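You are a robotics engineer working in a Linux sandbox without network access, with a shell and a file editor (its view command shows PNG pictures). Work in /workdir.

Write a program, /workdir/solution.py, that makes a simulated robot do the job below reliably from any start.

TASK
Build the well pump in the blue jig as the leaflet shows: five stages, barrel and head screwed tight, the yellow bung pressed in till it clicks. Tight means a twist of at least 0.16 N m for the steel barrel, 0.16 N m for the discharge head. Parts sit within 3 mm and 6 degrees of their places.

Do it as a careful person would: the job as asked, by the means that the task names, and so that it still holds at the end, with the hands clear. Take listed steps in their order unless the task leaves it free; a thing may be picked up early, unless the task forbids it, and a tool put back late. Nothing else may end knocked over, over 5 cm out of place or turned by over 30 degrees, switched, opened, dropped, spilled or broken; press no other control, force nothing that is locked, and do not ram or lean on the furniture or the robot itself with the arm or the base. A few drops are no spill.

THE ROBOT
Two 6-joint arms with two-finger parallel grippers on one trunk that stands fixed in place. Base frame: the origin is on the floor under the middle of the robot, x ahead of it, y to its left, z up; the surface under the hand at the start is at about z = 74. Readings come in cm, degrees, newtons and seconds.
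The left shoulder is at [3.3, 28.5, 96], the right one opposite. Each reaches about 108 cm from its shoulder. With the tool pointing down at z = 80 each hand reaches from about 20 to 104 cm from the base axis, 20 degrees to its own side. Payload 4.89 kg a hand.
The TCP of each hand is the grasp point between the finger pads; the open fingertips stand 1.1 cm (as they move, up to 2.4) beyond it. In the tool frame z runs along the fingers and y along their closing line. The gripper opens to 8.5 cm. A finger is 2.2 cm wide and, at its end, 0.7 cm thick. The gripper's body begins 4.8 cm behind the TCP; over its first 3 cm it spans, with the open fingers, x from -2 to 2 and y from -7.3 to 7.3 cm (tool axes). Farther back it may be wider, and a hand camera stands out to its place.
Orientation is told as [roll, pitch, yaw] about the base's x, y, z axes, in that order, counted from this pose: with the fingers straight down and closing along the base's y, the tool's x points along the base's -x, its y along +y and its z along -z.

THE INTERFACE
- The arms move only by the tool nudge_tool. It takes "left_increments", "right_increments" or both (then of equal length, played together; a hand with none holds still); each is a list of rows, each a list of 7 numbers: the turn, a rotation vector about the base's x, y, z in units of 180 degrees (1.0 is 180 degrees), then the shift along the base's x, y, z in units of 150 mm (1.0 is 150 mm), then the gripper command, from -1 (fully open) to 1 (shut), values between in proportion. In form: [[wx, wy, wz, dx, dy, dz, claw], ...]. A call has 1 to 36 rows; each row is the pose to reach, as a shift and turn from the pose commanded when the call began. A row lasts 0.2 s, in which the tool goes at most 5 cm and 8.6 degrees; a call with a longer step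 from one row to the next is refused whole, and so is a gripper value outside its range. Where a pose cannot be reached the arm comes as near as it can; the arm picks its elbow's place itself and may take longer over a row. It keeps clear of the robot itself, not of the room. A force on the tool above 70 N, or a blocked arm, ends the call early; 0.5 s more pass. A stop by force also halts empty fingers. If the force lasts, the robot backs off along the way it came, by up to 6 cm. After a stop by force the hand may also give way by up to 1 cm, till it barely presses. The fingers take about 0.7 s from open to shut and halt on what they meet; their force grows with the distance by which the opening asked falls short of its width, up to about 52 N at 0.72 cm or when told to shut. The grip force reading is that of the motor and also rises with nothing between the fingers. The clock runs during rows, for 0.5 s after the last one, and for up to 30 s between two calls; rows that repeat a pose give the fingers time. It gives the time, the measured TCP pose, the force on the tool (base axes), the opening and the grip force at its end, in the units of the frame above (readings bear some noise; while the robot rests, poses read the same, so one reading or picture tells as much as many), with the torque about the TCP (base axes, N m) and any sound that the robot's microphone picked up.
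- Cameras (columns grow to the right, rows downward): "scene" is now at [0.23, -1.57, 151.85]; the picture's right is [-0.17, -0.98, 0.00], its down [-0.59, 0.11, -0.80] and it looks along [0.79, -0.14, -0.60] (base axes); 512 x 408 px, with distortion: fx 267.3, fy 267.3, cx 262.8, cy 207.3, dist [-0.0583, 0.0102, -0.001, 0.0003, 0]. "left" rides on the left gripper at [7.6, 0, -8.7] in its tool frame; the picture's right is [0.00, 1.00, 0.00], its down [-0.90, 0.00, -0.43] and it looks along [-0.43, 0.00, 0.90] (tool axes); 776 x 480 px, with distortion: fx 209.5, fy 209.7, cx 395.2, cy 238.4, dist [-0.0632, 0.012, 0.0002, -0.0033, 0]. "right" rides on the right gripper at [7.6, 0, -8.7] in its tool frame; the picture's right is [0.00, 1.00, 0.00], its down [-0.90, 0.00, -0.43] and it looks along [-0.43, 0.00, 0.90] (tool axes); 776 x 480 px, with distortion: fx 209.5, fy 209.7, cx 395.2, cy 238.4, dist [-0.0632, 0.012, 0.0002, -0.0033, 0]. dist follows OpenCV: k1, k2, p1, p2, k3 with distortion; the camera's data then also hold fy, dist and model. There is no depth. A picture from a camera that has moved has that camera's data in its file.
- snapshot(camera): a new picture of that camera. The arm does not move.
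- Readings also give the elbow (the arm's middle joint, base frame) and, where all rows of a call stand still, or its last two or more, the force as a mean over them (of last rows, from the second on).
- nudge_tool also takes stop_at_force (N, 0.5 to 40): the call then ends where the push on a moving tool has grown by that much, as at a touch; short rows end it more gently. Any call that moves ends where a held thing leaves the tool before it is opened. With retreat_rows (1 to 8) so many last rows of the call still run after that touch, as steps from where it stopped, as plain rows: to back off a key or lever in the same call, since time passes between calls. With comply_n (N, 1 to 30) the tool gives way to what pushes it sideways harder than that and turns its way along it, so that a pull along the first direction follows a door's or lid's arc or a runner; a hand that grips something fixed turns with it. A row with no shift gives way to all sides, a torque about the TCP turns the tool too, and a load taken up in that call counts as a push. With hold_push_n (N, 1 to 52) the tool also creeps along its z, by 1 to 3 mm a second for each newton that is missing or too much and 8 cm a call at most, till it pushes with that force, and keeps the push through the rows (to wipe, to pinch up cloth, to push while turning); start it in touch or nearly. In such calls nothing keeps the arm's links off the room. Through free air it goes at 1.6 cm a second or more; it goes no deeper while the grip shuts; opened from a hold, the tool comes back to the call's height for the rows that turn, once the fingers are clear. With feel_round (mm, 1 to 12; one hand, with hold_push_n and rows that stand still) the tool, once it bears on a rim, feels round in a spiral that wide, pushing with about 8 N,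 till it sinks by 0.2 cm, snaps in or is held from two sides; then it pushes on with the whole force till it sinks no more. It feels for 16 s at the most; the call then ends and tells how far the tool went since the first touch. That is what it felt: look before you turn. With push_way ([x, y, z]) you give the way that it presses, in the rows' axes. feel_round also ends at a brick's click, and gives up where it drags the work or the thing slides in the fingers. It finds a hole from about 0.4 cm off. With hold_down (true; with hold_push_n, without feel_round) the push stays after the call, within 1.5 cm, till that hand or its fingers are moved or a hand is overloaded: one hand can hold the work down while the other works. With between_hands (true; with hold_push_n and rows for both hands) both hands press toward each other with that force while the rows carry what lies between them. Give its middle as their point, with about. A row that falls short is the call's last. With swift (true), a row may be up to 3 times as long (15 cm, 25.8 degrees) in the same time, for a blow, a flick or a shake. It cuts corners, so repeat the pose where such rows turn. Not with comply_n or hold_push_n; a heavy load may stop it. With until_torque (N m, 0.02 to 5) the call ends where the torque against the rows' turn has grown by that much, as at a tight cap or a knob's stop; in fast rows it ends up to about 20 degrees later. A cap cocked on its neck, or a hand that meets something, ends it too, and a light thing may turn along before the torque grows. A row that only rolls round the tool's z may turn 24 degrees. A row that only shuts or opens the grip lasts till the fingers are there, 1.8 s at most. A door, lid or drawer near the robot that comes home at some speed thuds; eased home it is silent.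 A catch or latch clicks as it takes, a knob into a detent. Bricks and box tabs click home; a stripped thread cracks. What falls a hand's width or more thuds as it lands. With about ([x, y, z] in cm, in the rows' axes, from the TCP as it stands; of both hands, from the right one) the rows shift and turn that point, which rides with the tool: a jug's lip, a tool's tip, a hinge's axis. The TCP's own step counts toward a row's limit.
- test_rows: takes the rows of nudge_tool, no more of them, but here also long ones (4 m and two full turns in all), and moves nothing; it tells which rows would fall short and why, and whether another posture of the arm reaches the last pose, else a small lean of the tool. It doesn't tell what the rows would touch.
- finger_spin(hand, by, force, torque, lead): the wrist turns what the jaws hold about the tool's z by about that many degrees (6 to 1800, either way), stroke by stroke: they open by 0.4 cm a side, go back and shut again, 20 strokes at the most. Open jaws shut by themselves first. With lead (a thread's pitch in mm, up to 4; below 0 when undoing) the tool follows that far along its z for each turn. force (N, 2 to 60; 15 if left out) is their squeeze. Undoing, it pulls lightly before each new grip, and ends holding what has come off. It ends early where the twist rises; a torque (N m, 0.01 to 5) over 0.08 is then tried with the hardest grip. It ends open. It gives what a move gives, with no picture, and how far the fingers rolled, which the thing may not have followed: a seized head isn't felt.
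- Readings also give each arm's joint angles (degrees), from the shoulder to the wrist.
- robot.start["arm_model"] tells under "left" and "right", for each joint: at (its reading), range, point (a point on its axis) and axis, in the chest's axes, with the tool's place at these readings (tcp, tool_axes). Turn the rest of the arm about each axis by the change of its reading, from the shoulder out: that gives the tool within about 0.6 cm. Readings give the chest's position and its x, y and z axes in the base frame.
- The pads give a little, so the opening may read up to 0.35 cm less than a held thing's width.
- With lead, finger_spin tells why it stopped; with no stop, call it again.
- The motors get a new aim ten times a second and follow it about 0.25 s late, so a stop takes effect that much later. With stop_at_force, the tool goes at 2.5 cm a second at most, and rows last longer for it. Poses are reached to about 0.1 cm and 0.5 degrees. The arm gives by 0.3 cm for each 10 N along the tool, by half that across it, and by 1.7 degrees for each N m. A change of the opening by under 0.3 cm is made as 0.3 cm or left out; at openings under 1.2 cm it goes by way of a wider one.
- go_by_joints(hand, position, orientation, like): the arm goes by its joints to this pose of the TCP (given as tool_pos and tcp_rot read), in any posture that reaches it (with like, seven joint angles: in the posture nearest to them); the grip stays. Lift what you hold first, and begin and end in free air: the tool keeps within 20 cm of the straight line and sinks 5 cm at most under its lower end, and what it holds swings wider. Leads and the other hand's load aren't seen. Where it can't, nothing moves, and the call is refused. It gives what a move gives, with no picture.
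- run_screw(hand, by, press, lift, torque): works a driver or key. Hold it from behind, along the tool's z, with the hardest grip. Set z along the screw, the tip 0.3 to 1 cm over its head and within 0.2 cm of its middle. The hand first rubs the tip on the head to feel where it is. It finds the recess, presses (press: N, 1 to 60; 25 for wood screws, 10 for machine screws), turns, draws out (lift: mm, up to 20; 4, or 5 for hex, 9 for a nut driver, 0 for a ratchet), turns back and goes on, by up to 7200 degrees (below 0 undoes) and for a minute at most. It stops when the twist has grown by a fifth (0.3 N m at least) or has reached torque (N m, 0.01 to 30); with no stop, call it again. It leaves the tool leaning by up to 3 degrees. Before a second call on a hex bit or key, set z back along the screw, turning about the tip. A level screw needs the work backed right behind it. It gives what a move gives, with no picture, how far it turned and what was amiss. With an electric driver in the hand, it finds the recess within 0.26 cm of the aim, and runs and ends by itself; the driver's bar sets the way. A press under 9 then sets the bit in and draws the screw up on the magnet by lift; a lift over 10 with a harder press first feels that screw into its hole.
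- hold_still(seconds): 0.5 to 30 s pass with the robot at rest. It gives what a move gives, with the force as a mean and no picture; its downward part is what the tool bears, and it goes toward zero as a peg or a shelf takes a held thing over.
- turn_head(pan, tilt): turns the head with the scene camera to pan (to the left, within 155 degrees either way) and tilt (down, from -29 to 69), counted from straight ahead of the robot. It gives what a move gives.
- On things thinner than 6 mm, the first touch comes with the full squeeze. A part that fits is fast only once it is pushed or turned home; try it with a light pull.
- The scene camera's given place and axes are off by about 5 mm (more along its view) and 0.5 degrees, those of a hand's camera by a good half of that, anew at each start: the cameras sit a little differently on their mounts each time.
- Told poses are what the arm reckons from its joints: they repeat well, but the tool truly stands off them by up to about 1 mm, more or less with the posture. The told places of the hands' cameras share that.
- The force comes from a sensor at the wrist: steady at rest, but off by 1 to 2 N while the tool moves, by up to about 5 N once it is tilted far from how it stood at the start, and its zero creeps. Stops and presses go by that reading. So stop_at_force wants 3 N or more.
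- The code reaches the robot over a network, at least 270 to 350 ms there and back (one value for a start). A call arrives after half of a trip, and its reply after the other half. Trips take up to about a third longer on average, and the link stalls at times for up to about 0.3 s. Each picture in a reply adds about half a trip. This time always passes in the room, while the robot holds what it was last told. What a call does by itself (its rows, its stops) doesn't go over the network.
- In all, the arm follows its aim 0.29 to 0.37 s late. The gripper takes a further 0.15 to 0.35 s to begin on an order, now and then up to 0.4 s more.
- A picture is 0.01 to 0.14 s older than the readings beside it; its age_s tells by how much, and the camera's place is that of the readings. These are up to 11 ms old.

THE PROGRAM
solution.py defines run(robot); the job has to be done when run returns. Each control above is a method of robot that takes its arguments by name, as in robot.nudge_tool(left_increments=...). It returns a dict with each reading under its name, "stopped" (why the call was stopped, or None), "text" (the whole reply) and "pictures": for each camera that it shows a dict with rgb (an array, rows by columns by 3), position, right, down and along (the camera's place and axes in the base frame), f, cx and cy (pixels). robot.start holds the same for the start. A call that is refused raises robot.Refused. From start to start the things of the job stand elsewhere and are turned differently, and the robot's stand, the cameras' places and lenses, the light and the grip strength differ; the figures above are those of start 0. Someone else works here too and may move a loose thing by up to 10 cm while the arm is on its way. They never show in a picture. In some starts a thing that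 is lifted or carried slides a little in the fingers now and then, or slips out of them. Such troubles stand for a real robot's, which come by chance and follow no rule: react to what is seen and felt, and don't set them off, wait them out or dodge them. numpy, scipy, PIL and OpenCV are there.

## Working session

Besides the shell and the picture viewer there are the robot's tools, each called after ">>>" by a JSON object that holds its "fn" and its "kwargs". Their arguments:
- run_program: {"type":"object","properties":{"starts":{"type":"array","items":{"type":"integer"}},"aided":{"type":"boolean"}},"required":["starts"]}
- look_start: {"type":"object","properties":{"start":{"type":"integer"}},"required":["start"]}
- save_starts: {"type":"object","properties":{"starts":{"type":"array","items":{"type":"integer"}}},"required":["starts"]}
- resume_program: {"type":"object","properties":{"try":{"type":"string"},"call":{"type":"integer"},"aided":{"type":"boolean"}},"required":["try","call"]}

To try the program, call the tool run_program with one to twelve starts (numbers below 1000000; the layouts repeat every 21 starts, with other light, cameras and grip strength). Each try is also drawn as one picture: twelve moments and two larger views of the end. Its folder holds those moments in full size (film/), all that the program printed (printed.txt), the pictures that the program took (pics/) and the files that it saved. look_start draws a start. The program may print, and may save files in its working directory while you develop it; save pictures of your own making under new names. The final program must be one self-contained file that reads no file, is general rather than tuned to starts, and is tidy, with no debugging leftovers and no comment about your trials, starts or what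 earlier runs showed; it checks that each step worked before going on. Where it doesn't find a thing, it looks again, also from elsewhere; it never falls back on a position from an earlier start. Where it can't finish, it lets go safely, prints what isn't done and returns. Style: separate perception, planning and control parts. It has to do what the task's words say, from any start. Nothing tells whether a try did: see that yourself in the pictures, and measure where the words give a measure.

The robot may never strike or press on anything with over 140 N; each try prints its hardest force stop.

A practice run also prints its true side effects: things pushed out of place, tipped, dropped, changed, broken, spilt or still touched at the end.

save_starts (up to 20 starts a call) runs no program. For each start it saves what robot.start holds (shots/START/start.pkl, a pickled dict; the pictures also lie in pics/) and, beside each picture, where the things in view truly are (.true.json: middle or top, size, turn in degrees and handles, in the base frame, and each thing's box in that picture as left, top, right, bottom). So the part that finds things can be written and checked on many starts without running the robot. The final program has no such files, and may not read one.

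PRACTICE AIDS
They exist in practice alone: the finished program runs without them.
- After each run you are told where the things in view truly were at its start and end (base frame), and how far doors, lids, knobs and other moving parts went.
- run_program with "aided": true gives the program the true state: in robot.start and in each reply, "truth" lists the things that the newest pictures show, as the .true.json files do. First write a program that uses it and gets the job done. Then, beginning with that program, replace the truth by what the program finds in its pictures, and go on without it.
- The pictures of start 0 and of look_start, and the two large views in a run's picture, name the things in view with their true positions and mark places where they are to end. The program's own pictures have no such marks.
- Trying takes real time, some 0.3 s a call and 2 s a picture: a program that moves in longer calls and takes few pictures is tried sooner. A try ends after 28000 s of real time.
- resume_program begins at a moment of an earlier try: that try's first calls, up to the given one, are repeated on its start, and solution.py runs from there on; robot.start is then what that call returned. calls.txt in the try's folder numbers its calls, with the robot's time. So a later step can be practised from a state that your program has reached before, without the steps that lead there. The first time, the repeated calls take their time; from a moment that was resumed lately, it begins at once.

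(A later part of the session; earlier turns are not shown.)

View /workdir/tmp/a.png

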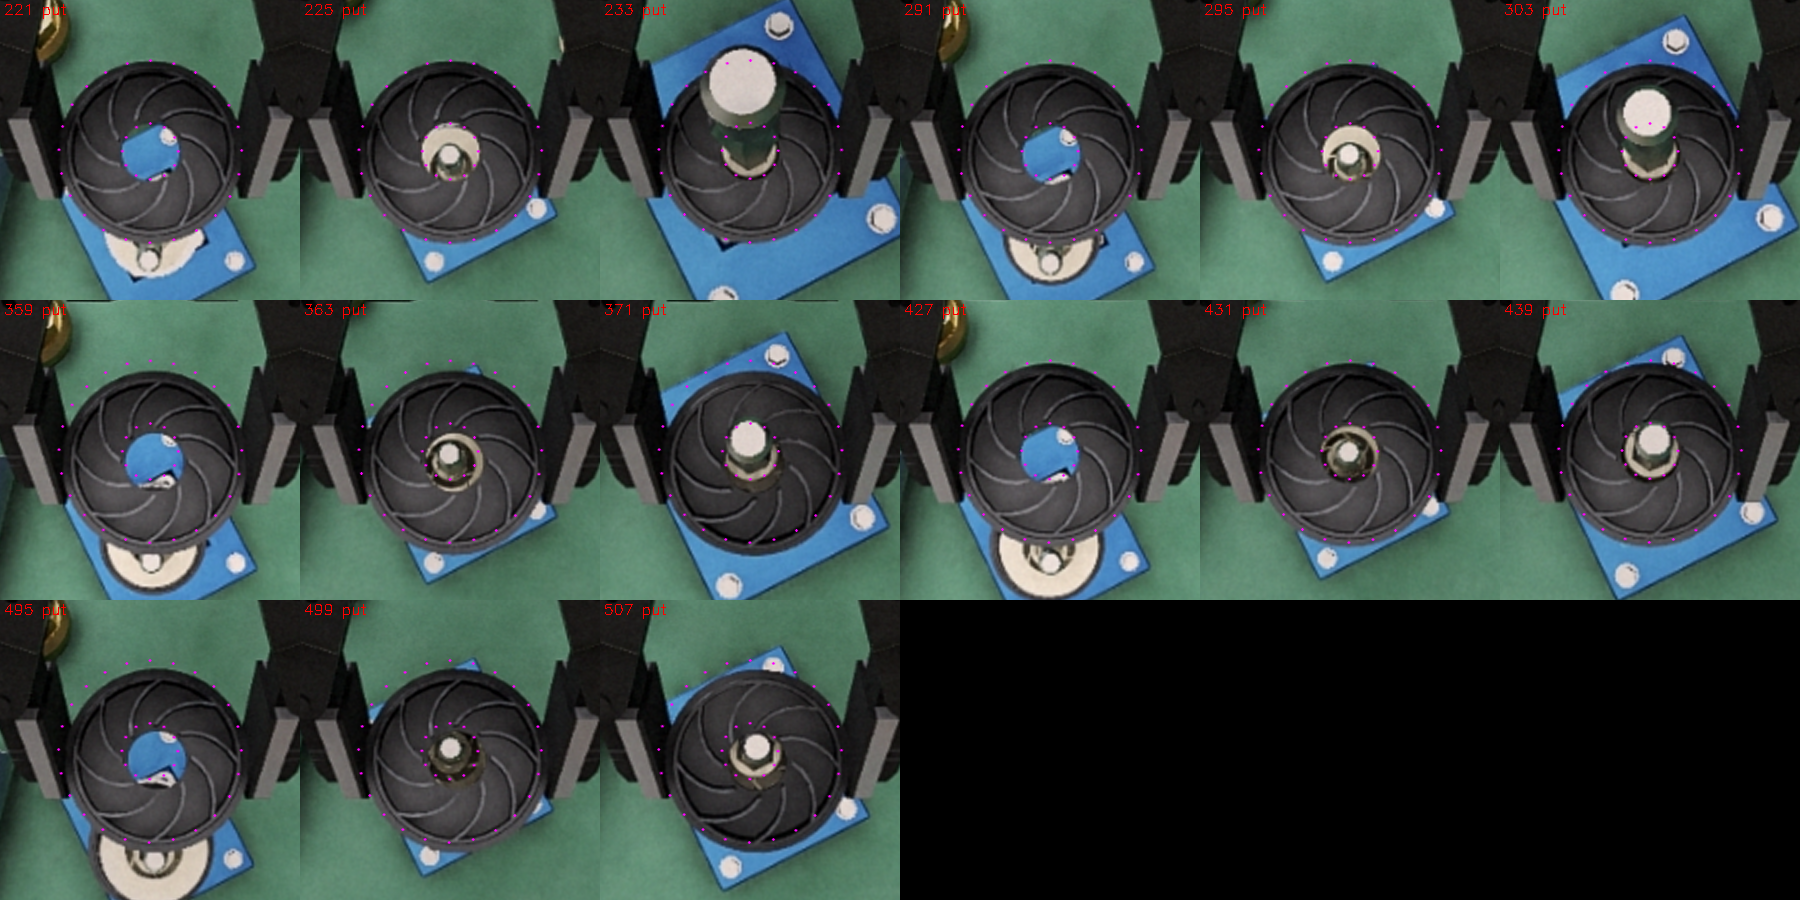

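```bash
cd /workdir && ls && wc -l src/*.py solution.py dev.py && cat build.sh && cat src/a_base.py src/b_shapes.py
```

```text
__pycache__
build.sh
data
dev.py
geo.py
kin.py
kinds_pickle.py
pics
pump.py
runs
shots
solution.py
src
start0
tmp
  106 src/a_base.py
  131 src/b_shapes.py
  141 src/c1_view.py
   97 src/c2_detect.py
  109 src/c3_fit.py
   74 src/c4_scene.py
   87 src/d_kin.py
  133 src/e_plan.py
   79 src/f_arm.py
  109 src/g_cell.py
   55 solution.py
   43 dev.py
 1164 total
#!/bin/sh
# joins the parts into pump.py
cd /workdir; python3 - <<'P'
import glob
parts=[open(f).read().strip('\n') for f in sorted(glob.glob('src/*.py'))]
open('pump.py','w').write('\n\n\n'.join(parts)+'\n')
P
"""Builds the well pump in the blue jig.

Units are cm, degrees and newtons; places are in the robot's base frame.
The file has five parts: geometry, the parts' shapes, perception, planning and control.
"""
import math
from dataclasses import dataclass, field
from functools import lru_cache

import cv2
import numpy as np
from scipy import ndimage
from scipy.spatial import ConvexHull
from scipy.spatial.transform import Rotation

# ======================================================================================
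# Geometry
# ======================================================================================

UP = np.array([0.0, 0.0, 1.0])
TOOL_DOWN = np.diag([-1.0, 1.0, -1.0])


class Trouble(Exception):
    """A step that could not be done."""


def unit(v):
    return v / np.linalg.norm(v, axis=-1, keepdims=True)


def wrap(angle, period=360.0):
    return (angle + period / 2) % period - period / 2


def heading(azimuth):
    a = np.radians(azimuth)
    return np.stack([np.cos(a), np.sin(a), np.zeros_like(a)], -1)


def azimuth_of(v):
    return math.degrees(math.atan2(v[1], v[0]))


def cross(a, b):
    return np.array([a[1] * b[2] - a[2] * b[1], a[2] * b[0] - a[0] * b[2], a[0] * b[1] - a[1] * b[0]])


def turn(axis, angle):
    """The matrix of a turn about an axis."""
    return cv2.Rodrigues(unit(np.asarray(axis, float)) * math.radians(angle))[0]


def turn_vector(rot):
    return Rotation.from_matrix(rot).as_rotvec(degrees=True)


def from_turn_vector(vector):
    return cv2.Rodrigues(np.radians(np.asarray(vector, float)))[0]


def angle_about(a, b, axis):
    return math.degrees(math.atan2(cross(a, b) @ axis, a @ b - (a @ axis) * (b @ axis)))


def leaning(azimuth, lean):
    """Tool axes: fingers down, leaning so that they point toward the azimuth, camera on top."""
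    return turn(UP, azimuth) @ turn([0, 1, 0], -lean) @ turn(UP, 180) @ TOOL_DOWN


@dataclass(frozen=True)
class Pose:
    """A place and three axes (the columns of rot)."""
    pos: np.ndarray
    rot: np.ndarray = field(default_factory=lambda: np.eye(3))

    def __matmul__(self, other):
        return Pose(self.apply(other.pos), self.rot @ other.rot)

    def apply(self, points):
        return np.asarray(points) @ self.rot.T + self.pos

    def inverse(self):
        return Pose(-self.rot.T @ self.pos, self.rot.T)

    def shifted(self, shift):
        return Pose(self.pos + shift, self.rot)

    def turned(self, rot, about):
        return Pose(about + rot @ (self.pos - about), rot @ self.rot)

    @property
    def axis(self):
        return self.rot[:, 2]


def line(start, goal, step=3.0, swing=7.0):
    """Evenly spaced poses from the start, which is left out, to the goal."""
    shift, spin = goal.pos - start.pos, turn_vector(goal.rot @ start.rot.T)
    count = max(1, math.ceil(max(np.linalg.norm(shift) / step, np.linalg.norm(spin) / swing)))
    return [Pose(start.pos + shift * k / count, from_turn_vector(spin * k / count) @ start.rot)
            for k in range(1, count + 1)]


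def upright(place, yaw=0.0):
    return Pose(np.asarray(place, float), turn(UP, yaw))
# ======================================================================================
# Shapes of the gripper and of the work
# ======================================================================================

BENCH = 74.0
PAD_HALF_WIDTH = 1.1


def tip_length(gap):
    """How far the fingertips stand beyond the TCP at this opening."""
    return float(np.interp(gap, [0, 1.5, 3.3, 4.4, 5.5, 6.0, 7.0, 8.5], [2.36, 2.38, 2.27, 2.14, 1.95, 1.84, 1.54, 1.03]))


def slab(half_width, section):
    """Corners of a solid that has this (y, z) section and reaches half_width to either side in x."""
    return np.array([[side * half_width, y, z] for side in (-1, 1) for y, z in section])


def gripper_solids(gap):
    """Convex solids, by their corners in tool axes, that cover the fingers and the palm."""
    pad, tip = gap / 2, tip_length(gap)
    solids = [slab(2.0, [(-2.4, -4.8), (2.4, -4.8), (4.2, -7.5), (4.2, -9.0), (-4.2, -9.0), (-4.2, -7.5)])]
    for mirror in ([1, 1, 1], [1, -1, 1]):
        solids.append(slab(PAD_HALF_WIDTH, [(pad, tip), (pad + 0.75, tip), (pad + 1.4, tip - 3.9), (pad, tip - 3.9)]) * mirror)
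        solids.append(slab(1.95, [(pad + 0.2, tip - 3.9), (pad + 2.9, tip - 3.9), (7.3, -9.0), (0.5, -8.0)]) * mirror)
    return solids


def block(low, high):
    return np.array([[x, y, z] for x in (low[0], high[0]) for y in (low[1], high[1]) for z in (low[2], high[2])])


WRIST_SOLIDS = [np.vstack([block((6.6, -1.5, -11.8), (10.0, 1.5, -8.4)), block((3.0, -1.5, -14.0), (5.0, 1.5, -11.5))]),
                block((-5.5, -3.0, -13.0), (0.0, 3.0, -9.0)),
                np.vstack([heading(np.arange(0, 360, 45.0)) * 4.3 + UP * z for z in (-10.3, -17.0)])]


def rectangle(half_x, half_y, height):
    return np.array([[half_x, half_y, height], [-half_x, half_y, height],
                     [-half_x, -half_y, height], [half_x, -half_y, height]])


def cylinder_points(radius, height):
    ring = heading(np.linspace(0, 360, int(8 + 8 * radius), endpoint=False)) * radius
    walls = [ring + UP * z for z in np.linspace(0, height, int(height / 1.2) + 2)]
    return np.vstack(walls + [ring[::2] / 2 + UP * height])


RED, GREEN, BLUE = np.eye(3)
JIG_PLATE, JIG_FLOOR, JIG_POCKET, JIG_WALL = (5.13, 6.15), 0.8, 2.93, 1.0
FOOT_HALF, FOOT_HEIGHT = 2.83, 1.0


@dataclass(frozen=True, eq=False)
class Kind:
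    """A round part, standing upright; heights count from its foot.

    cues: rings (colour class, radius, height, least share) by which it is found.
    edges: circles (radius, height, colour mix that falls outward, side) by which it is measured;
    a side of "far" or "near" keeps only the arc that is on the silhouette.
    """
    name: str
    count: int
    radius: float
    height: float
    cues: tuple
    edges: tuple
    grip_width: float = 0.0
    grip_height: float = 0.0
    grip_inset: float = 0.45


HOUSING = Kind("suction housing", 1, 3.9, 5.2,
               (("grey", 1.9, 5.2, 0.8), ("thing", 2.5, 5.0, 0.8), ("thing", 2.4, 1.0, 0.8), ("bench", 5.0, 2.0, 0.5)),
               ((2.76, 5.0, RED, ""), (1.11, 5.2, -RED, "")), 5.5, 3.0)
BAND = Kind("strainer band", 1, 3.0, 2.0,
            (("thing", 2.9, 2.0, 0.55), ("bench", 1.7, 1.2, 0.7), ("bench", 3.9, 1.2, 0.6)),
            ((3.0, 2.0, RED, ""), (2.77, 2.0, -RED, "")), 6.0, 0.4)
IMPELLER = Kind("impeller", 5, 2.2, 1.6,
                (("pale", 1.7, 0.85, 0.85), ("bench", 3.0, 0.6, 0.6), ("shade", 0.2, 1.6, 0.4)),
                ((2.21, 0.85, RED, ""), (1.18, 0.85, -RED, ""), (0.8, 1.6, RED, "")), 4.4, 0.12, 0.18)
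DIFFUSER = Kind("diffuser", 5, 2.75, 1.95,
                (("black", 2.3, 1.8, 0.8), ("black", 1.5, 1.7, 0.8), ("bench", 3.7, 1.0, 0.6)),
                ((2.75, 1.6, -GREEN, "far"), (2.75, 0.0, -GREEN, "near")), 5.5, 0.25, 0.35)
BUSH = Kind("bronze bush", 1, 0.75, 1.4,
            (("warm", 0.58, 1.4, 0.7), ("shade", 0.1, 1.4, 0.4), ("bench", 1.6, 0.8, 0.75)),
            ((0.69, 1.4, RED, ""), (0.45, 1.4, -RED, "")), 1.5, 0.35, 0.3)
SEAT = Kind("valve seat", 1, 2.75, 2.0,
            (("blue", 2.2, 1.2, 0.85), ("bench", 3.6, 0.7, 0.6)),
            ((2.74, 1.2, BLUE - RED, "far"), (2.72, 1.2, BLUE, "near"), (1.67, 1.2, -BLUE, ""), (0.77, 2.0, -BLUE, "")),
            5.5, 0.2, 0.3)
POPPET = Kind("valve poppet", 1, 2.0, 1.9,
              (("red", 1.6, 0.5, 0.85), ("red", 0.6, 1.9, 0.85), ("bench", 2.9, 0.6, 0.6)),
              ((2.0, 0.4, RED - GREEN, "far"), (2.0, 0.0, RED - GREEN, "near"), (1.25, 1.9, RED, "")), 2.7, 0.65, 0.35)
SPRING = Kind("valve spring", 1, 1.65, 1.7,
              (("thing", 1.57, 0.9, 0.45), ("bench", 0.6, 0.9, 0.7), ("bench", 2.6, 0.9, 0.7)),
              ((1.65, 1.65, RED, "far"), (1.65, 0.1, RED, "near"), (1.48, 1.65, -RED, "near"), (1.48, 0.1, -RED, "far")),
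              3.3, 0.15, 0.3)
HEAD = Kind("discharge head", 1, 3.0, 4.3,
            (("warm", 1.8, 4.3, 0.8), ("brass", 2.7, 2.2, 0.5), ("shade", 0.8, 4.3, 0.7), ("bench", 4.2, 2.0, 0.5)),
            ((1.38, 4.3, -RED, ""), (3.0, 2.15, RED - GREEN, "far")), 4.5, 2.7)
BUNG = Kind("yellow bung", 1, 1.85, 2.0,
            (("brass", 1.4, 0.8, 0.85), ("brass", 0.4, 2.0, 0.85), ("bench", 2.7, 0.8, 0.6)),
            ((1.84, 0.76, RED - BLUE, "far"), (1.84, 0.76, RED, "near"), (0.97, 2.0, RED, "")), 2.0, 0.95, 0.35)
STAND = Kind("shaft stand", 1, 3.3, 3.0,
             (("pale", 1.7, 3.0, 0.7), ("pale", 2.2, 3.0, 0.7), ("bench", 4.3, 2.0, 0.5)), ())
SHAFT = Kind("pump shaft", 1, 1.0, 14.0, (), ((0.32, 14.0, RED, ""),), 1.0, 8.5, 0.55)
JIG = Kind("jig", 1, 8.0, 1.8,
           (("blue", 4.7, 0.8, 0.85), ("blue", 2.0, 0.8, 0.85), ("bench", 8.6, 0.5, 0.45)), ())
BARREL = Kind("steel barrel", 1, 3.0, 13.0, (), ((3.0, 13.0, RED, ""), (2.8, 13.0, -RED, "")), 6.0, 10.5)
LOOSE_KINDS = (SEAT, POPPET, BUNG, DIFFUSER, IMPELLER, HEAD, HOUSING, STAND, BARREL, BAND, SPRING, BUSH)


@dataclass(eq=False)
class Thing:
    """A thing on the bench; the pose is that of its foot, with z along its axis."""
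    kind: Kind
    pose: Pose
    score: float = 1.0

    @property
    def middle(self):
        return self.pose.apply(UP * self.kind.height / 2)

    def surface(self):
        return self.pose.apply(cylinder_points(self.kind.radius, self.kind.height))

    def distance(self, other):
        """The level distance between the two things' axes."""
        mine, theirs = (t.pose.apply(UP * np.linspace(0.1, 0.9, 9)[:, None] * t.kind.height) for t in (self, other))
        return np.linalg.norm((mine[:, None] - theirs)[..., :2], axis=-1).min()
```

```bash
cd /workdir && cat src/c1_view.py src/c3_fit.py
```

```text
# ======================================================================================
# Perception
# ======================================================================================

EDGE_BLOOM = 0.4  # pixels by which bright faces seem to grow


class View:
    """A picture of a hand camera, with the pose of the tool that it was taken from."""
    MOUNT = Pose(np.array([7.6, 0.0, -8.7]), turn([0, 1, 0], -25.46) @ turn(UP, 90))

    def __init__(self, picture, tool, gap, mount=np.zeros(6)):
        self.rgb = picture["rgb"].astype(np.float32)
        self.focal = np.array([picture["f"], picture.get("fy", picture["f"])])
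        self.centre = np.array([picture["cx"], picture["cy"]])
        self.dist = np.array(picture.get("dist", np.zeros(5)), float)
        self.tool, self.gap = tool, gap
        self.set_mount(mount)
        self.clear = self._clear_of_gripper()

    def set_mount(self, correction):
        self.camera = self.tool @ Pose(correction[:3], from_turn_vector(correction[3:])) @ self.MOUNT

    def project(self, points):
        local = (points - self.camera.pos) @ self.camera.rot
        depth = np.maximum(local[..., 2], 0.3 * np.linalg.norm(local, axis=-1))
        x, y = local[..., 0] / depth, local[..., 1] / depth
        k1, k2, p1, p2, k3 = self.dist
        r2 = x * x + y * y
        radial = 1 + r2 * (k1 + r2 * (k2 + r2 * k3))
        bent = np.stack([x * radial + 2 * p1 * x * y + p2 * (r2 + 2 * x * x),
                         y * radial + p1 * (r2 + 2 * y * y) + 2 * p2 * x * y], -1)
        return bent * self.focal + self.centre

    @staticmethod
    def read(image, pixels):
        """The image's values at pixels of any array shape."""
        flat = np.asarray(pixels, np.float32).reshape(-1, 2)
        grid = np.pad(flat, ((0, -len(flat) % 512), (0, 0))).reshape(-1, 512, 2)
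        values = cv2.remap(image, grid, None, cv2.INTER_LINEAR)
        return values.reshape(-1, *image.shape[2:])[:len(flat)].reshape(*pixels.shape[:-1], *image.shape[2:])

    def sees(self, pixels):
        return self.read(self.clear, pixels) > 0.99

    def _clear_of_gripper(self):
        mask = np.ones(self.rgb.shape[:2], np.float32)
        for solid in gripper_solids(self.gap):
            pixels = self.project(self.tool.apply(solid)).astype(np.float32)
            cv2.fillConvexPoly(mask, cv2.convexHull(pixels).round().astype(np.int32), 0.0)
        return cv2.erode(mask, np.ones((7, 7)), borderValue=0)


@dataclass
class Outline:
    """Edge points of a thing. Going `out` across an edge, the mix `colour` of red, green and blue falls."""
    points: np.ndarray
    along: np.ndarray
    out: np.ndarray
    colour: np.ndarray

    @staticmethod
    def join(outlines):
        return Outline(*(np.concatenate([getattr(o, name) for o in outlines])
                         for name in ("points", "along", "out", "colour")))

    @staticmethod
    def circle(radius, height, colour, count=48):
        out = heading(np.arange(count) * 360.0 / count)
        return Outline(out * radius + UP * height, np.cross(UP, out), out, np.tile(colour, (count, 1)))

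    @staticmethod
    def polygon(corners, colour, count=12, trim=0.08):
        """Corners run anticlockwise, seen from above."""
        share = np.linspace(trim, 1 - trim, count)[:, None]
        sides = []
        for a, b in zip(corners, np.roll(corners, -1, 0)):
            along = np.tile(unit(b - a), (count, 1))
            sides.append(Outline(a + share * (b - a), along, np.cross(along, UP), np.tile(colour, (count, 1))))
        return Outline.join(sides)

    def only(self, keep):
        return Outline(self.points[keep], self.along[keep], self.out[keep], self.colour[keep])

    def facing(self, eye):
        """The sine of the angle under which the wall below each edge point is seen from the eye."""
        return np.sum(unit(eye - self.points) * self.out, 1)

    def drawn(self, view, pose):
        """Pixels of the points and the outward normals in the picture."""
        pixels = view.project(pose.apply(self.points))
        along = unit(view.project(pose.apply(self.points + 0.01 * self.along)) - pixels)
        out = view.project(pose.apply(self.points + 0.01 * self.out)) - pixels
        normals = along[:, ::-1] * [1, -1]
        return pixels, normals * np.sign(np.sum(normals * out, 1))[:, None]


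def edge_strength(view, outline, pixels, normals):
    """The relative fall of each point's colour mix across the edge; pixels may have leading axes."""
    inner, outer = view.read(view.rgb, pixels - 0.9 * normals), view.read(view.rgb, pixels + 0.9 * normals)
    return np.sum((inner - outer) * outline.colour, -1)


def best_shift(view, outline, pose, reach):
    """The shift in the picture, up to reach pixels, that lays the outline best on edges."""
    pixels, normals = outline.drawn(view, pose)
    steps = np.arange(-math.ceil(reach), math.ceil(reach) + 1.0)
    shifts = np.stack(np.meshgrid(steps, steps), -1).reshape(-1, 2)
    shifts = shifts[np.linalg.norm(shifts, axis=1) <= reach + 0.5]
    spots = pixels + shifts[:, None]
    score = np.sum(np.tanh(edge_strength(view, outline, spots, normals) / 40) * view.sees(spots), 1)
    return shifts[np.argmax(score)]


def find_edges(view, outline, pose, reach, shift=0.0):
    """Where the edges lie, within reach pixels of the outline: which points, their pixels and normals."""
    pixels, normals = outline.drawn(view, pose)
    offsets = np.arange(-reach - 0.5, reach + 0.51, 0.5)
    along = normals[:, ::-1] * [1, -1]
    spots = pixels + shift + offsets[:, None, None] * normals
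    strength = sum(edge_strength(view, outline, spots + side * along, normals) for side in (-1, 0, 1)) / 3
    peak = np.argmax(strength * (1 - 0.3 * (offsets / offsets[-1]) ** 2)[:, None], 0)
    index, inner = np.arange(len(peak)), np.clip(peak, 1, len(offsets) - 2)
    before, top, after = (strength[inner + k, index] for k in (-1, 0, 1))
    fine = np.clip(0.5 * (before - after) / np.minimum(before - 2 * top + after, -1e-3), -1, 1)
    found = pixels + shift + (offsets[inner] + 0.5 * fine)[:, None] * normals
    good = (peak == inner) & (top > 7) & view.sees(found)
    return good, found[good], normals[good]


def robust_solve(residuals, start, sigma, middle=None):
    """Least squares on pixel residuals, with outliers faded out and a normal prior on each parameter."""
    x, middle = np.array(start, float), np.zeros(len(start)) if middle is None else middle
    for _ in range(4):
        r = residuals(x)
        jacobian = np.stack([(residuals(x + 1e-3 * e) - r) / 1e-3 for e in np.eye(len(x))], 1)
        scale = max(0.45, 1.5 * np.median(np.abs(r))) if len(r) else 1.0
        weight = 1 / (1 + (r / scale) ** 2) ** 1.5
        normal = jacobian.T @ (jacobian * weight[:, None]) + np.diag(1 / np.square(sigma))
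        x -= np.linalg.solve(normal, jacobian.T @ (weight * r) + (x - middle) / np.square(sigma))
    return x
def outline_of(edges, eye):
    """The circles of a part that can be seen from the eye, which is given in the part's axes."""
    circles = []
    for radius, height, colour, side in edges:
        circle = Outline.circle(radius, height, colour, int(24 + 12 * radius))
        facing = circle.facing(eye)
        circles.append(circle.only({"": np.isfinite(facing), "far": facing < -0.03, "near": facing > 0.03}[side]))
    return Outline.join(circles)


def fit_circles(edges, views, pose, freedom, reach=0.0):
    """Lays a part's circles on the edges in the views.

    freedom: how far the pose may be off, along and about its own x, y and z; reach: how far to search first.
    Returns the pose and the share of the outline that lies on edges.
    """
    def moved(x):
        return pose @ Pose(x[:3], from_turn_vector(x[3:6]))

    def residuals(x):
        at = moved(x)
        return np.concatenate([np.sum((view.project(at.apply(outline.points)) - pixels) * normals, 1)
                               + x[6] * np.sign(outline.colour.sum(1)) for view, outline, pixels, normals in seen])

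    sigma = np.r_[np.maximum(freedom, 1e-3), 0.3]
    middle = np.r_[np.zeros(6), EDGE_BLOOM]
    x = middle
    for width in (2.0, 1.5, 1.5):
        seen, visible = [], 0
        for view in views:
            at = moved(x)
            outline = outline_of(edges, at.inverse().apply(view.camera.pos))
            pixels_per_cm = view.focal[0] / np.linalg.norm(at.pos - view.camera.pos)
            shift = best_shift(view, outline, at, reach * pixels_per_cm) if reach and width > 1.5 else 0.0
            good, pixels, normals = find_edges(view, outline, at, width, shift)
            seen.append((view, outline.only(good), pixels, normals))
            visible += view.sees(view.project(at.apply(outline.points))).sum()
        if sum(len(pixels) for _, _, pixels, _ in seen) < 8:
            return pose, 0.0
        x = robust_solve(residuals, x, sigma, middle)
    return moved(x), float(np.sum(np.abs(residuals(x)) < 0.7) / max(visible, 20))


def hexagon_yaw(view, pose, height, sign):
    """The turn about the pose's z to a corner of the hexagon at that height, and how clear it is.

    sign: 1 for a bright hexagon, -1 for a dark hole.
    """
    angles = np.arange(0, 360, 5.0)
    spots = np.array([heading(angles) * radius + UP * height for radius in (0.52, 0.56, 0.6)])
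    level = view.read(view.rgb, view.project(pose.apply(spots)))[..., 0].mean(0)
    wave = sign * np.mean(level * np.exp(6j * np.radians(angles)))
    return math.degrees(np.angle(wave)) / 6, abs(wave)


def square_foot_yaw(views, pose):
    """The turn about the pose's z to the sides of the housing's square foot."""
    foot = Outline.polygon(rectangle(FOOT_HALF, FOOT_HALF, FOOT_HEIGHT), RED, 24, 0.1)
    foot = foot.only(np.linalg.norm(foot.points[:, :2], axis=1) > 3.05)
    yaws = np.arange(-45, 45, 0.5)
    scores = np.zeros(len(yaws))
    for view in views:
        for k, yaw in enumerate(yaws):
            at = pose @ Pose(np.zeros(3), turn(UP, yaw))
            eye = at.inverse().apply(view.camera.pos)
            passing = foot.points + (eye - foot.points) * (HOUSING.height - FOOT_HEIGHT) / (eye[2] - FOOT_HEIGHT)
            pixels, normals = foot.drawn(view, at)
            shown = (np.linalg.norm(passing[:, :2], axis=1) > 2.9) & view.sees(pixels)
            scores[k] += np.sum(np.tanh(edge_strength(view, foot, pixels, normals) / 80) * shown)
    return float(yaws[np.argmax(ndimage.gaussian_filter1d(scores, 2, mode="wrap"))])


def calibrate(views, jig):
    """How a camera sits on its mount and where the jig is, from views of the jig from several sides."""
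    plate = Outline.polygon(rectangle(*JIG_PLATE, 0.0), BLUE, 16)
    pocket = Outline.polygon(rectangle(JIG_POCKET, JIG_POCKET, JIG_WALL), -BLUE, 10)
    middle = np.r_[np.zeros(6), jig.pos[:2], BENCH + JIG_FLOOR, 0.0, EDGE_BLOOM]
    sigma = np.r_[[0.3] * 6, 3.0, 3.0, 0.1, 5.0, 0.5]

    def placed(x):
        for view in views:
            view.set_mount(x[:6])
        return Pose(x[6:9], turn(UP, x[9]))

    def residuals(x):
        at = placed(x)
        return np.concatenate([np.sum((view.project(at.apply(outline.points)) - pixels) * normals, 1)
                               + x[10] * outline.colour[:, 2] for view, outline, pixels, normals in seen])

    x = middle
    for reach, width in ((18, 2.0), (4, 2.0), (0, 1.5), (0, 1.5)):
        seen, at = [], placed(x)
        for view in views:
            eye = at.inverse().apply(view.camera.pos)
            wall_pixels = -pocket.facing(eye) * JIG_WALL * view.focal[0] / np.linalg.norm(eye)
            outline = Outline.join([plate, pocket.only(wall_pixels > 1.5)])
            good, pixels, normals = find_edges(view, outline, at, width, best_shift(view, outline, at, reach))
            seen.append((view, outline.only(good), pixels, normals))
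        x = robust_solve(residuals, robust_solve(residuals, x, sigma, middle), sigma, middle)
    if np.sum(np.abs(residuals(x)) < 0.7) < 30 * len(views):
        raise Trouble("the jig's edges were not found")
    return x[:6], placed(x)


def key_yaw(kind, view, pose):
    """The turn about the pose's z to the part's square or hexagon; zero for a part that is round."""
    if kind is HOUSING:
        return square_foot_yaw([view], pose)
    return hexagon_yaw(view, pose, kind.height, -1)[0] if kind is IMPELLER else 0.0
```

```bash
cd /workdir && cat src/c2_detect.py src/c4_scene.py src/d_kin.py
```

```text
def ramp(value, low, high):
    return np.clip((value - low) / (high - low), 0, 1)


def colour_classes(view):
    """Maps, from 0 to 1, of how each pixel's colour compares with that of the bench's green mat."""
    logs = np.log(cv2.GaussianBlur(view.rgb, (0, 0), 0.6) + 8)
    tone = np.stack([logs[..., 0] - logs[..., 1], logs[..., 2] - logs[..., 1], logs[..., 1]], -1)
    greenish = (tone[..., 0] < -0.2) & (tone[..., 1] < -0.04) & (tone[..., 2] > 4.0) & (view.clear > 0)
    if greenish.sum() > 500:
        tone -= np.median(tone[greenish], 0)
    red, blue, light = tone[..., 0], tone[..., 1], tone[..., 2]
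    thing = ramp(np.hypot(red - 0.03, blue), 0.11, 0.25)
    warm = ramp(red, 0.15, 0.28) * ramp(red, 0.9, 0.75)
    neutral = warm * ramp(red - blue, 0.55, 0.4)
    return {"thing": thing, "bench": 1 - thing, "warm": warm * ramp(light, -0.75, -0.5),
            "grey": neutral * ramp(light, -0.6, -0.4), "pale": neutral * ramp(light, -0.15, 0.1),
            "black": warm * ramp(light, -0.35, -0.55), "shade": ramp(light, 0.1, -0.3),
            "blue": ramp(blue - red, 0.2, 0.45), "red": ramp(red, 0.65, 0.85),
            "brass": warm * ramp(red - blue, 0.35, 0.6)}


class BenchMap:
    """A grid over part of the bench on which things are looked for, in one or more views."""
    CELL = 0.3

    def __init__(self, views, low, high):
        xs, ys = (np.arange(a, b, self.CELL, dtype=np.float32) for a, b in zip(low, high))
        x, y = np.meshgrid(xs, ys, indexing="ij")
        self.cells = np.stack([x, y, np.full_like(x, BENCH)], -1)
        self.views = views
        self.classes = [colour_classes(view) for view in views]
        self.pixels = {}

    def layer(self, index, name, height):
        """A colour class, as it looks on the level plane at that height; zero where it is hidden."""
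        view = self.views[index]
        if (index, height) not in self.pixels:
            pixels = view.project(self.cells + UP * height).astype(np.float32)
            self.pixels[index, height] = pixels, cv2.remap(view.clear, pixels, None, cv2.INTER_LINEAR)
        pixels, clear = self.pixels[index, height]
        return cv2.remap(self.classes[index][name], pixels, None, cv2.INTER_LINEAR) * clear, clear

    def kernel(self, points):
        half = math.ceil(np.abs(points).max() / self.CELL) + 1
        spots = points / self.CELL + half
        kernel = np.histogram2d(*spots.T, bins=2 * half + 1, range=[[-0.5, 2 * half + 0.5]] * 2)[0]
        return (kernel / kernel.sum()).astype(np.float32)

    def score(self, cues):
        """How well each cell fits cues (colour class, points round it, height, least share), over all views."""
        total, weights = 0.0, 1e-3
        kernels = [self.kernel(points) for _, points, _, _ in cues]
        for index, view in enumerate(self.views):
            fit, weight = 1.0, unit(view.camera.pos - self.cells)[..., 2] ** 6
            for (name, _, height, least), kernel in zip(cues, kernels):
                shown, clear = (cv2.filter2D(m, -1, kernel) for m in self.layer(index, name, height))
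                share = shown / np.maximum(clear, 1e-3)
                fit = fit * ramp(share, 0.4 * least, least) * (0.85 + 0.15 * share)
                weight = weight * ramp(clear, 0.5, 0.9)
            total, weights = total + fit * weight, weights + weight
        return total / np.maximum(weights, 0.05)

    def candidates(self, kind, floor=0.3):
        """Places where a thing of this kind may be, best first."""
        if kind is BARREL:
            return self._lying_barrels(floor)
        ring = heading(np.arange(0, 360, 3.0))[:, :2]
        score = self.score([(name, ring * radius, height, least) for name, radius, height, least in kind.cues])
        score = cv2.GaussianBlur(score, (0, 0), 0.7)
        peaks = np.argwhere((score > floor) & (score == ndimage.maximum_filter(score, int(2 * kind.radius / self.CELL))))
        things = [Thing(kind, Pose(self.cells[tuple(p)].astype(float)), float(score[tuple(p)])) for p in peaks]
        return sorted(things, key=lambda t: -t.score)

    def furniture(self):
        """Cells where no view shows the mat, and that join up with the map's border."""
        mat = np.max([self.layer(index, "bench", 0.0)[0] for index in range(len(self.views))], 0)
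        covered = ndimage.grey_closing((mat < 0.5).astype(np.uint8), (7, 7), mode="nearest")
        labels = ndimage.label(ndimage.grey_opening(covered, (7, 12), mode="nearest"))[0]
        return np.isin(labels, np.r_[labels[0], labels[-1], labels[:, 0], labels[:, -1]]) & (labels > 0)

    def _lying_barrels(self, floor):
        def patch(lengths, widths, angle):
            u, v = np.meshgrid(lengths, widths)
            return (u.reshape(-1, 1) * heading(angle) + v.reshape(-1, 1) * heading(angle + 90))[:, :2]

        half, radius, best = BARREL.height / 2, BARREL.radius, []
        length, width = np.arange(-half + 0.3, half, 0.2), np.arange(-1.2, 1.3, 0.2)
        for angle in np.arange(0, 180, 10.0):
            score = self.score([("warm", patch(length, width, angle), 2 * radius - 0.2, 0.95),
                                ("bench", patch(length, [-radius - 1.0, radius + 1.0], angle), radius, 0.85),
                                ("bench", patch([-half - 2.0, half + 2.0], width, angle), radius, 0.3)])
            cell = np.unravel_index(np.argmax(score), score.shape)
            axis = heading(angle)
            rot = np.column_stack([UP, cross(axis, UP), axis])
            best.append(Thing(BARREL, Pose(self.cells[cell] + UP * radius - axis * half, rot), float(score[cell])))
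        return [t for t in [max(best, key=lambda t: t.score)] if t.score > floor]
def best_views(views, thing, count=2):
    """The views that show the thing wholly, from near and from steeply above."""
    def merit(view):
        toward = view.camera.pos - thing.middle
        return view.sees(view.project(thing.surface())).mean() ** 3 * unit(toward)[2] ** 2 / np.linalg.norm(toward)

    return sorted(views, key=merit, reverse=True)[:count]


def confirm(thing, views, reach=0.7):
    """Measures a thing that stands on the bench by its edges; the score falls where they are missing."""
    if not thing.kind.cues or not thing.kind.edges:
        return thing
    pose, support = fit_circles(thing.kind.edges, best_views(views, thing), thing.pose, [1, 1, 0, 0, 0, 0], reach)
    return Thing(thing.kind, pose, thing.score * float(ramp(support, 0.3, 0.65)))


class Scene:
    """What is known of the bench: the loose things, the jig with the pump in it, and the furniture behind."""
    LOW, HIGH = np.array([55.0, -78.0]), np.array([120.0, 78.0])
    LEAFLET_SLOPE = 0.5

    def __init__(self, views, jig):
        self.jig = Thing(JIG, Pose(np.r_[jig.pos[:2], BENCH], jig.rot))
        self.things = []
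        self.pump = []
        bench = BenchMap(views, self.LOW, self.HIGH)
        furniture = bench.furniture()
        self.room_map = ndimage.distance_transform_edt(~furniture) * bench.CELL
        self.walls = self._walls(bench, furniture)
        self.take_stock(bench, {kind: kind.count for kind in LOOSE_KINDS})

    def _walls(self, bench, furniture):
        """Points on the cartons, which rise straight up, and on the leaflet, which leans back."""
        brown = np.max([bench.layer(index, "brass", 0.0)[0] for index in range(len(bench.views))], 0)
        brown = ndimage.uniform_filter(brown * furniture, (15, 25)) / (ndimage.uniform_filter(furniture * 1.0, (15, 25)) + 1e-3)
        points = []
        for column in range(0, furniture.shape[1], 4):
            covered = np.flatnonzero(furniture[:, column] & (bench.cells[:, column, 0] > self.jig.pose.pos[0]))
            if len(covered) and bench.cells[covered[0], column, 0] > self.jig.pose.pos[0] + JIG.radius:
                foot = bench.cells[covered[0], column]
                slope = 0.0 if brown[covered[0], column] > 0.6 else self.LEAFLET_SLOPE
                points += [foot + [slope * z + depth, 0, z] for z in np.arange(0, 26, 1.5) for depth in (0, 4)]
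        return np.array(points).reshape(-1, 3)

    def room(self, place):
        """How far a place on the mat is from its end or from the furniture."""
        cell = np.clip(np.round((place[:2] - self.LOW) / BenchMap.CELL), 0, np.array(self.room_map.shape) - 1)
        return self.room_map[tuple(cell.astype(int))]

    def is_free(self, thing):
        others = self.things + [self.jig]
        return (self.room(thing.middle) > 0.6 * thing.kind.radius
                and all(thing.distance(o) > 0.7 * (thing.kind.radius + o.kind.radius) for o in others))

    def take_stock(self, bench, wanted):
        """Adds up to the wanted number of things of each kind, the most distinct kinds first."""
        added = []
        for kind in (kind for kind in LOOSE_KINDS if wanted.get(kind)):
            found = [confirm(t, bench.views) for t in bench.candidates(kind, 0.15) if self.is_free(t)]
            for thing in sorted(found, key=lambda t: -t.score):
                if thing.score > 0.17 and self.is_free(thing) and sum(t.kind is kind for t in added) < wanted[kind]:
                    self.things.append(thing)
                    added.append(thing)
        return added

    def of_kind(self, kind):
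        return [thing for thing in self.things if thing.kind is kind]

    def obstacles(self, without=None, with_pump=True):
        jig = Outline.join([Outline.polygon(rectangle(*JIG_PLATE, JIG_FLOOR + 0.5), BLUE, 18, 0.0),
                            Outline.polygon(rectangle(JIG_POCKET + 0.6, JIG_POCKET + 0.6, JIG_FLOOR + JIG_WALL), BLUE)])
        solid = [thing.surface() for thing in self.things + self.pump * with_pump if thing is not without]
        return np.vstack([self.walls, self.jig.pose.apply(jig.points)] + solid)
# ======================================================================================
# Planning
# ======================================================================================


class Kinematics:
    """Closed-form kinematics of one arm, elbow up, with the link sizes of the robot's arm model."""
    LOW = np.array([-170.0, -60.0, 14.0, -250.0, 20.0, -172.0])
    HIGH = np.array([170.0, 110.0, 150.0, 60.0, 160.0, 172.0])

    def __init__(self, start, hand):
        self.inward = -1.0 if hand == "left" else 1.0
        model = start["arm_model"][hand]
        chest = Pose(np.array(start["chest position"]), np.array(start["chest axes"]).T)
        points = chest.apply(np.array(model["point"]))
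        normal = unit(chest.rot @ np.array(model["axis"][1]))
        along_wrist = unit(chest.rot @ np.array(model["axis"][5]))
        self.base = np.array([*points[0][:2], points[1][2]])
        flat = [p - normal * ((p - self.base) @ normal) for p in points]
        self.upper = np.linalg.norm(flat[3] - self.base)
        self.fore = np.linalg.norm(flat[4] - flat[3])
        self.side = (points[5] - self.base) @ normal
        reach = chest.apply(model["tcp"]) - points[5]
        self.wrist = abs(reach @ along_wrist)
        self.hand = math.sqrt(reach @ reach - self.wrist ** 2)

    def chain(self, q):
        """The tool's pose and the points elbow, forearm's end, wrist's side and wrist's middle."""
        ahead = heading(q[0])
        normal = cross(UP, ahead)

        def in_plane(angle):
            return UP * math.cos(math.radians(angle)) + ahead * math.sin(math.radians(angle))

        elbow = self.base + self.upper * in_plane(q[1])
        end = elbow + self.fore * in_plane(q[1] + q[2])
        link = in_plane(q[1] + q[2] + q[3])
        side = end + self.side * normal
        middle = side + self.wrist * link
        z = turn(link, -q[4]) @ normal
        x = turn(z, q[5]) @ -link
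        return Pose(middle + self.hand * z, np.column_stack([x, cross(z, x), z])), np.array([elbow, end, side, middle])

    def solve(self, pose, checked=True):
        """Joint angles for a tool pose, or None if it is out of comfortable reach."""
        z = pose.axis
        middle = pose.pos - self.hand * z - self.base
        first = azimuth_of(middle) - math.degrees(math.asin(np.clip(self.side / math.hypot(*middle[:2]), -1, 1)))
        ahead = heading(first)
        normal = cross(UP, ahead)
        link = unit(cross(z, normal))
        end = middle - self.wrist * link
        out, high = end @ ahead, end[2]
        bend = (out ** 2 + high ** 2 - self.upper ** 2 - self.fore ** 2) / (2 * self.upper * self.fore)
        if checked and abs(bend) > 1:
            return None
        elbow = math.acos(np.clip(bend, -1, 1))
        shoulder = math.atan2(out, high) - math.atan2(self.fore * math.sin(elbow), self.upper + self.fore * math.cos(elbow))
        shoulder, elbow = math.degrees(shoulder), math.degrees(elbow)
        q = np.array([first, shoulder, elbow, angle_about(UP, link, normal) - shoulder - elbow,
                      -angle_about(normal, z, link), angle_about(-link, pose.rot[:, 0], z)])
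        return q if not checked or (np.all(q >= self.LOW) and np.all(q <= self.HIGH)) else None

    def swing(self, start, goal):
        """Poses along an even motion of the joints, each within a row's reach of the one before."""
        a, b = self.solve(start, checked=False), self.solve(goal, checked=False)
        count = 1
        while True:
            poses = [start] + [self.chain(a + (b - a) * k / count)[0] for k in range(1, count)] + [goal]
            longest = max(max(np.linalg.norm(p.pos - o.pos) / 4.0, np.linalg.norm(turn_vector(p.rot @ o.rot.T)) / 8.0)
                          for o, p in zip(poses, poses[1:]))
            if longest <= 1:
                return poses[1:]
            count = math.ceil(count * longest)

    def outward(self, place):
        """The azimuth from the shoulder to a place."""
        return azimuth_of(place - self.base)

    def raised(self, pose, height):
        """The pose lifted to at least that height, and drawn toward the shoulder as far as the reach needs."""
        lifted = pose.shifted(UP * max(0.0, height - pose.pos[2]))
        for back in np.arange(0, 25, 1.0):
            drawn = lifted.shifted(-back * heading(self.outward(pose.pos)))
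            if self.solve(drawn) is not None:
                return drawn
        return lifted
```

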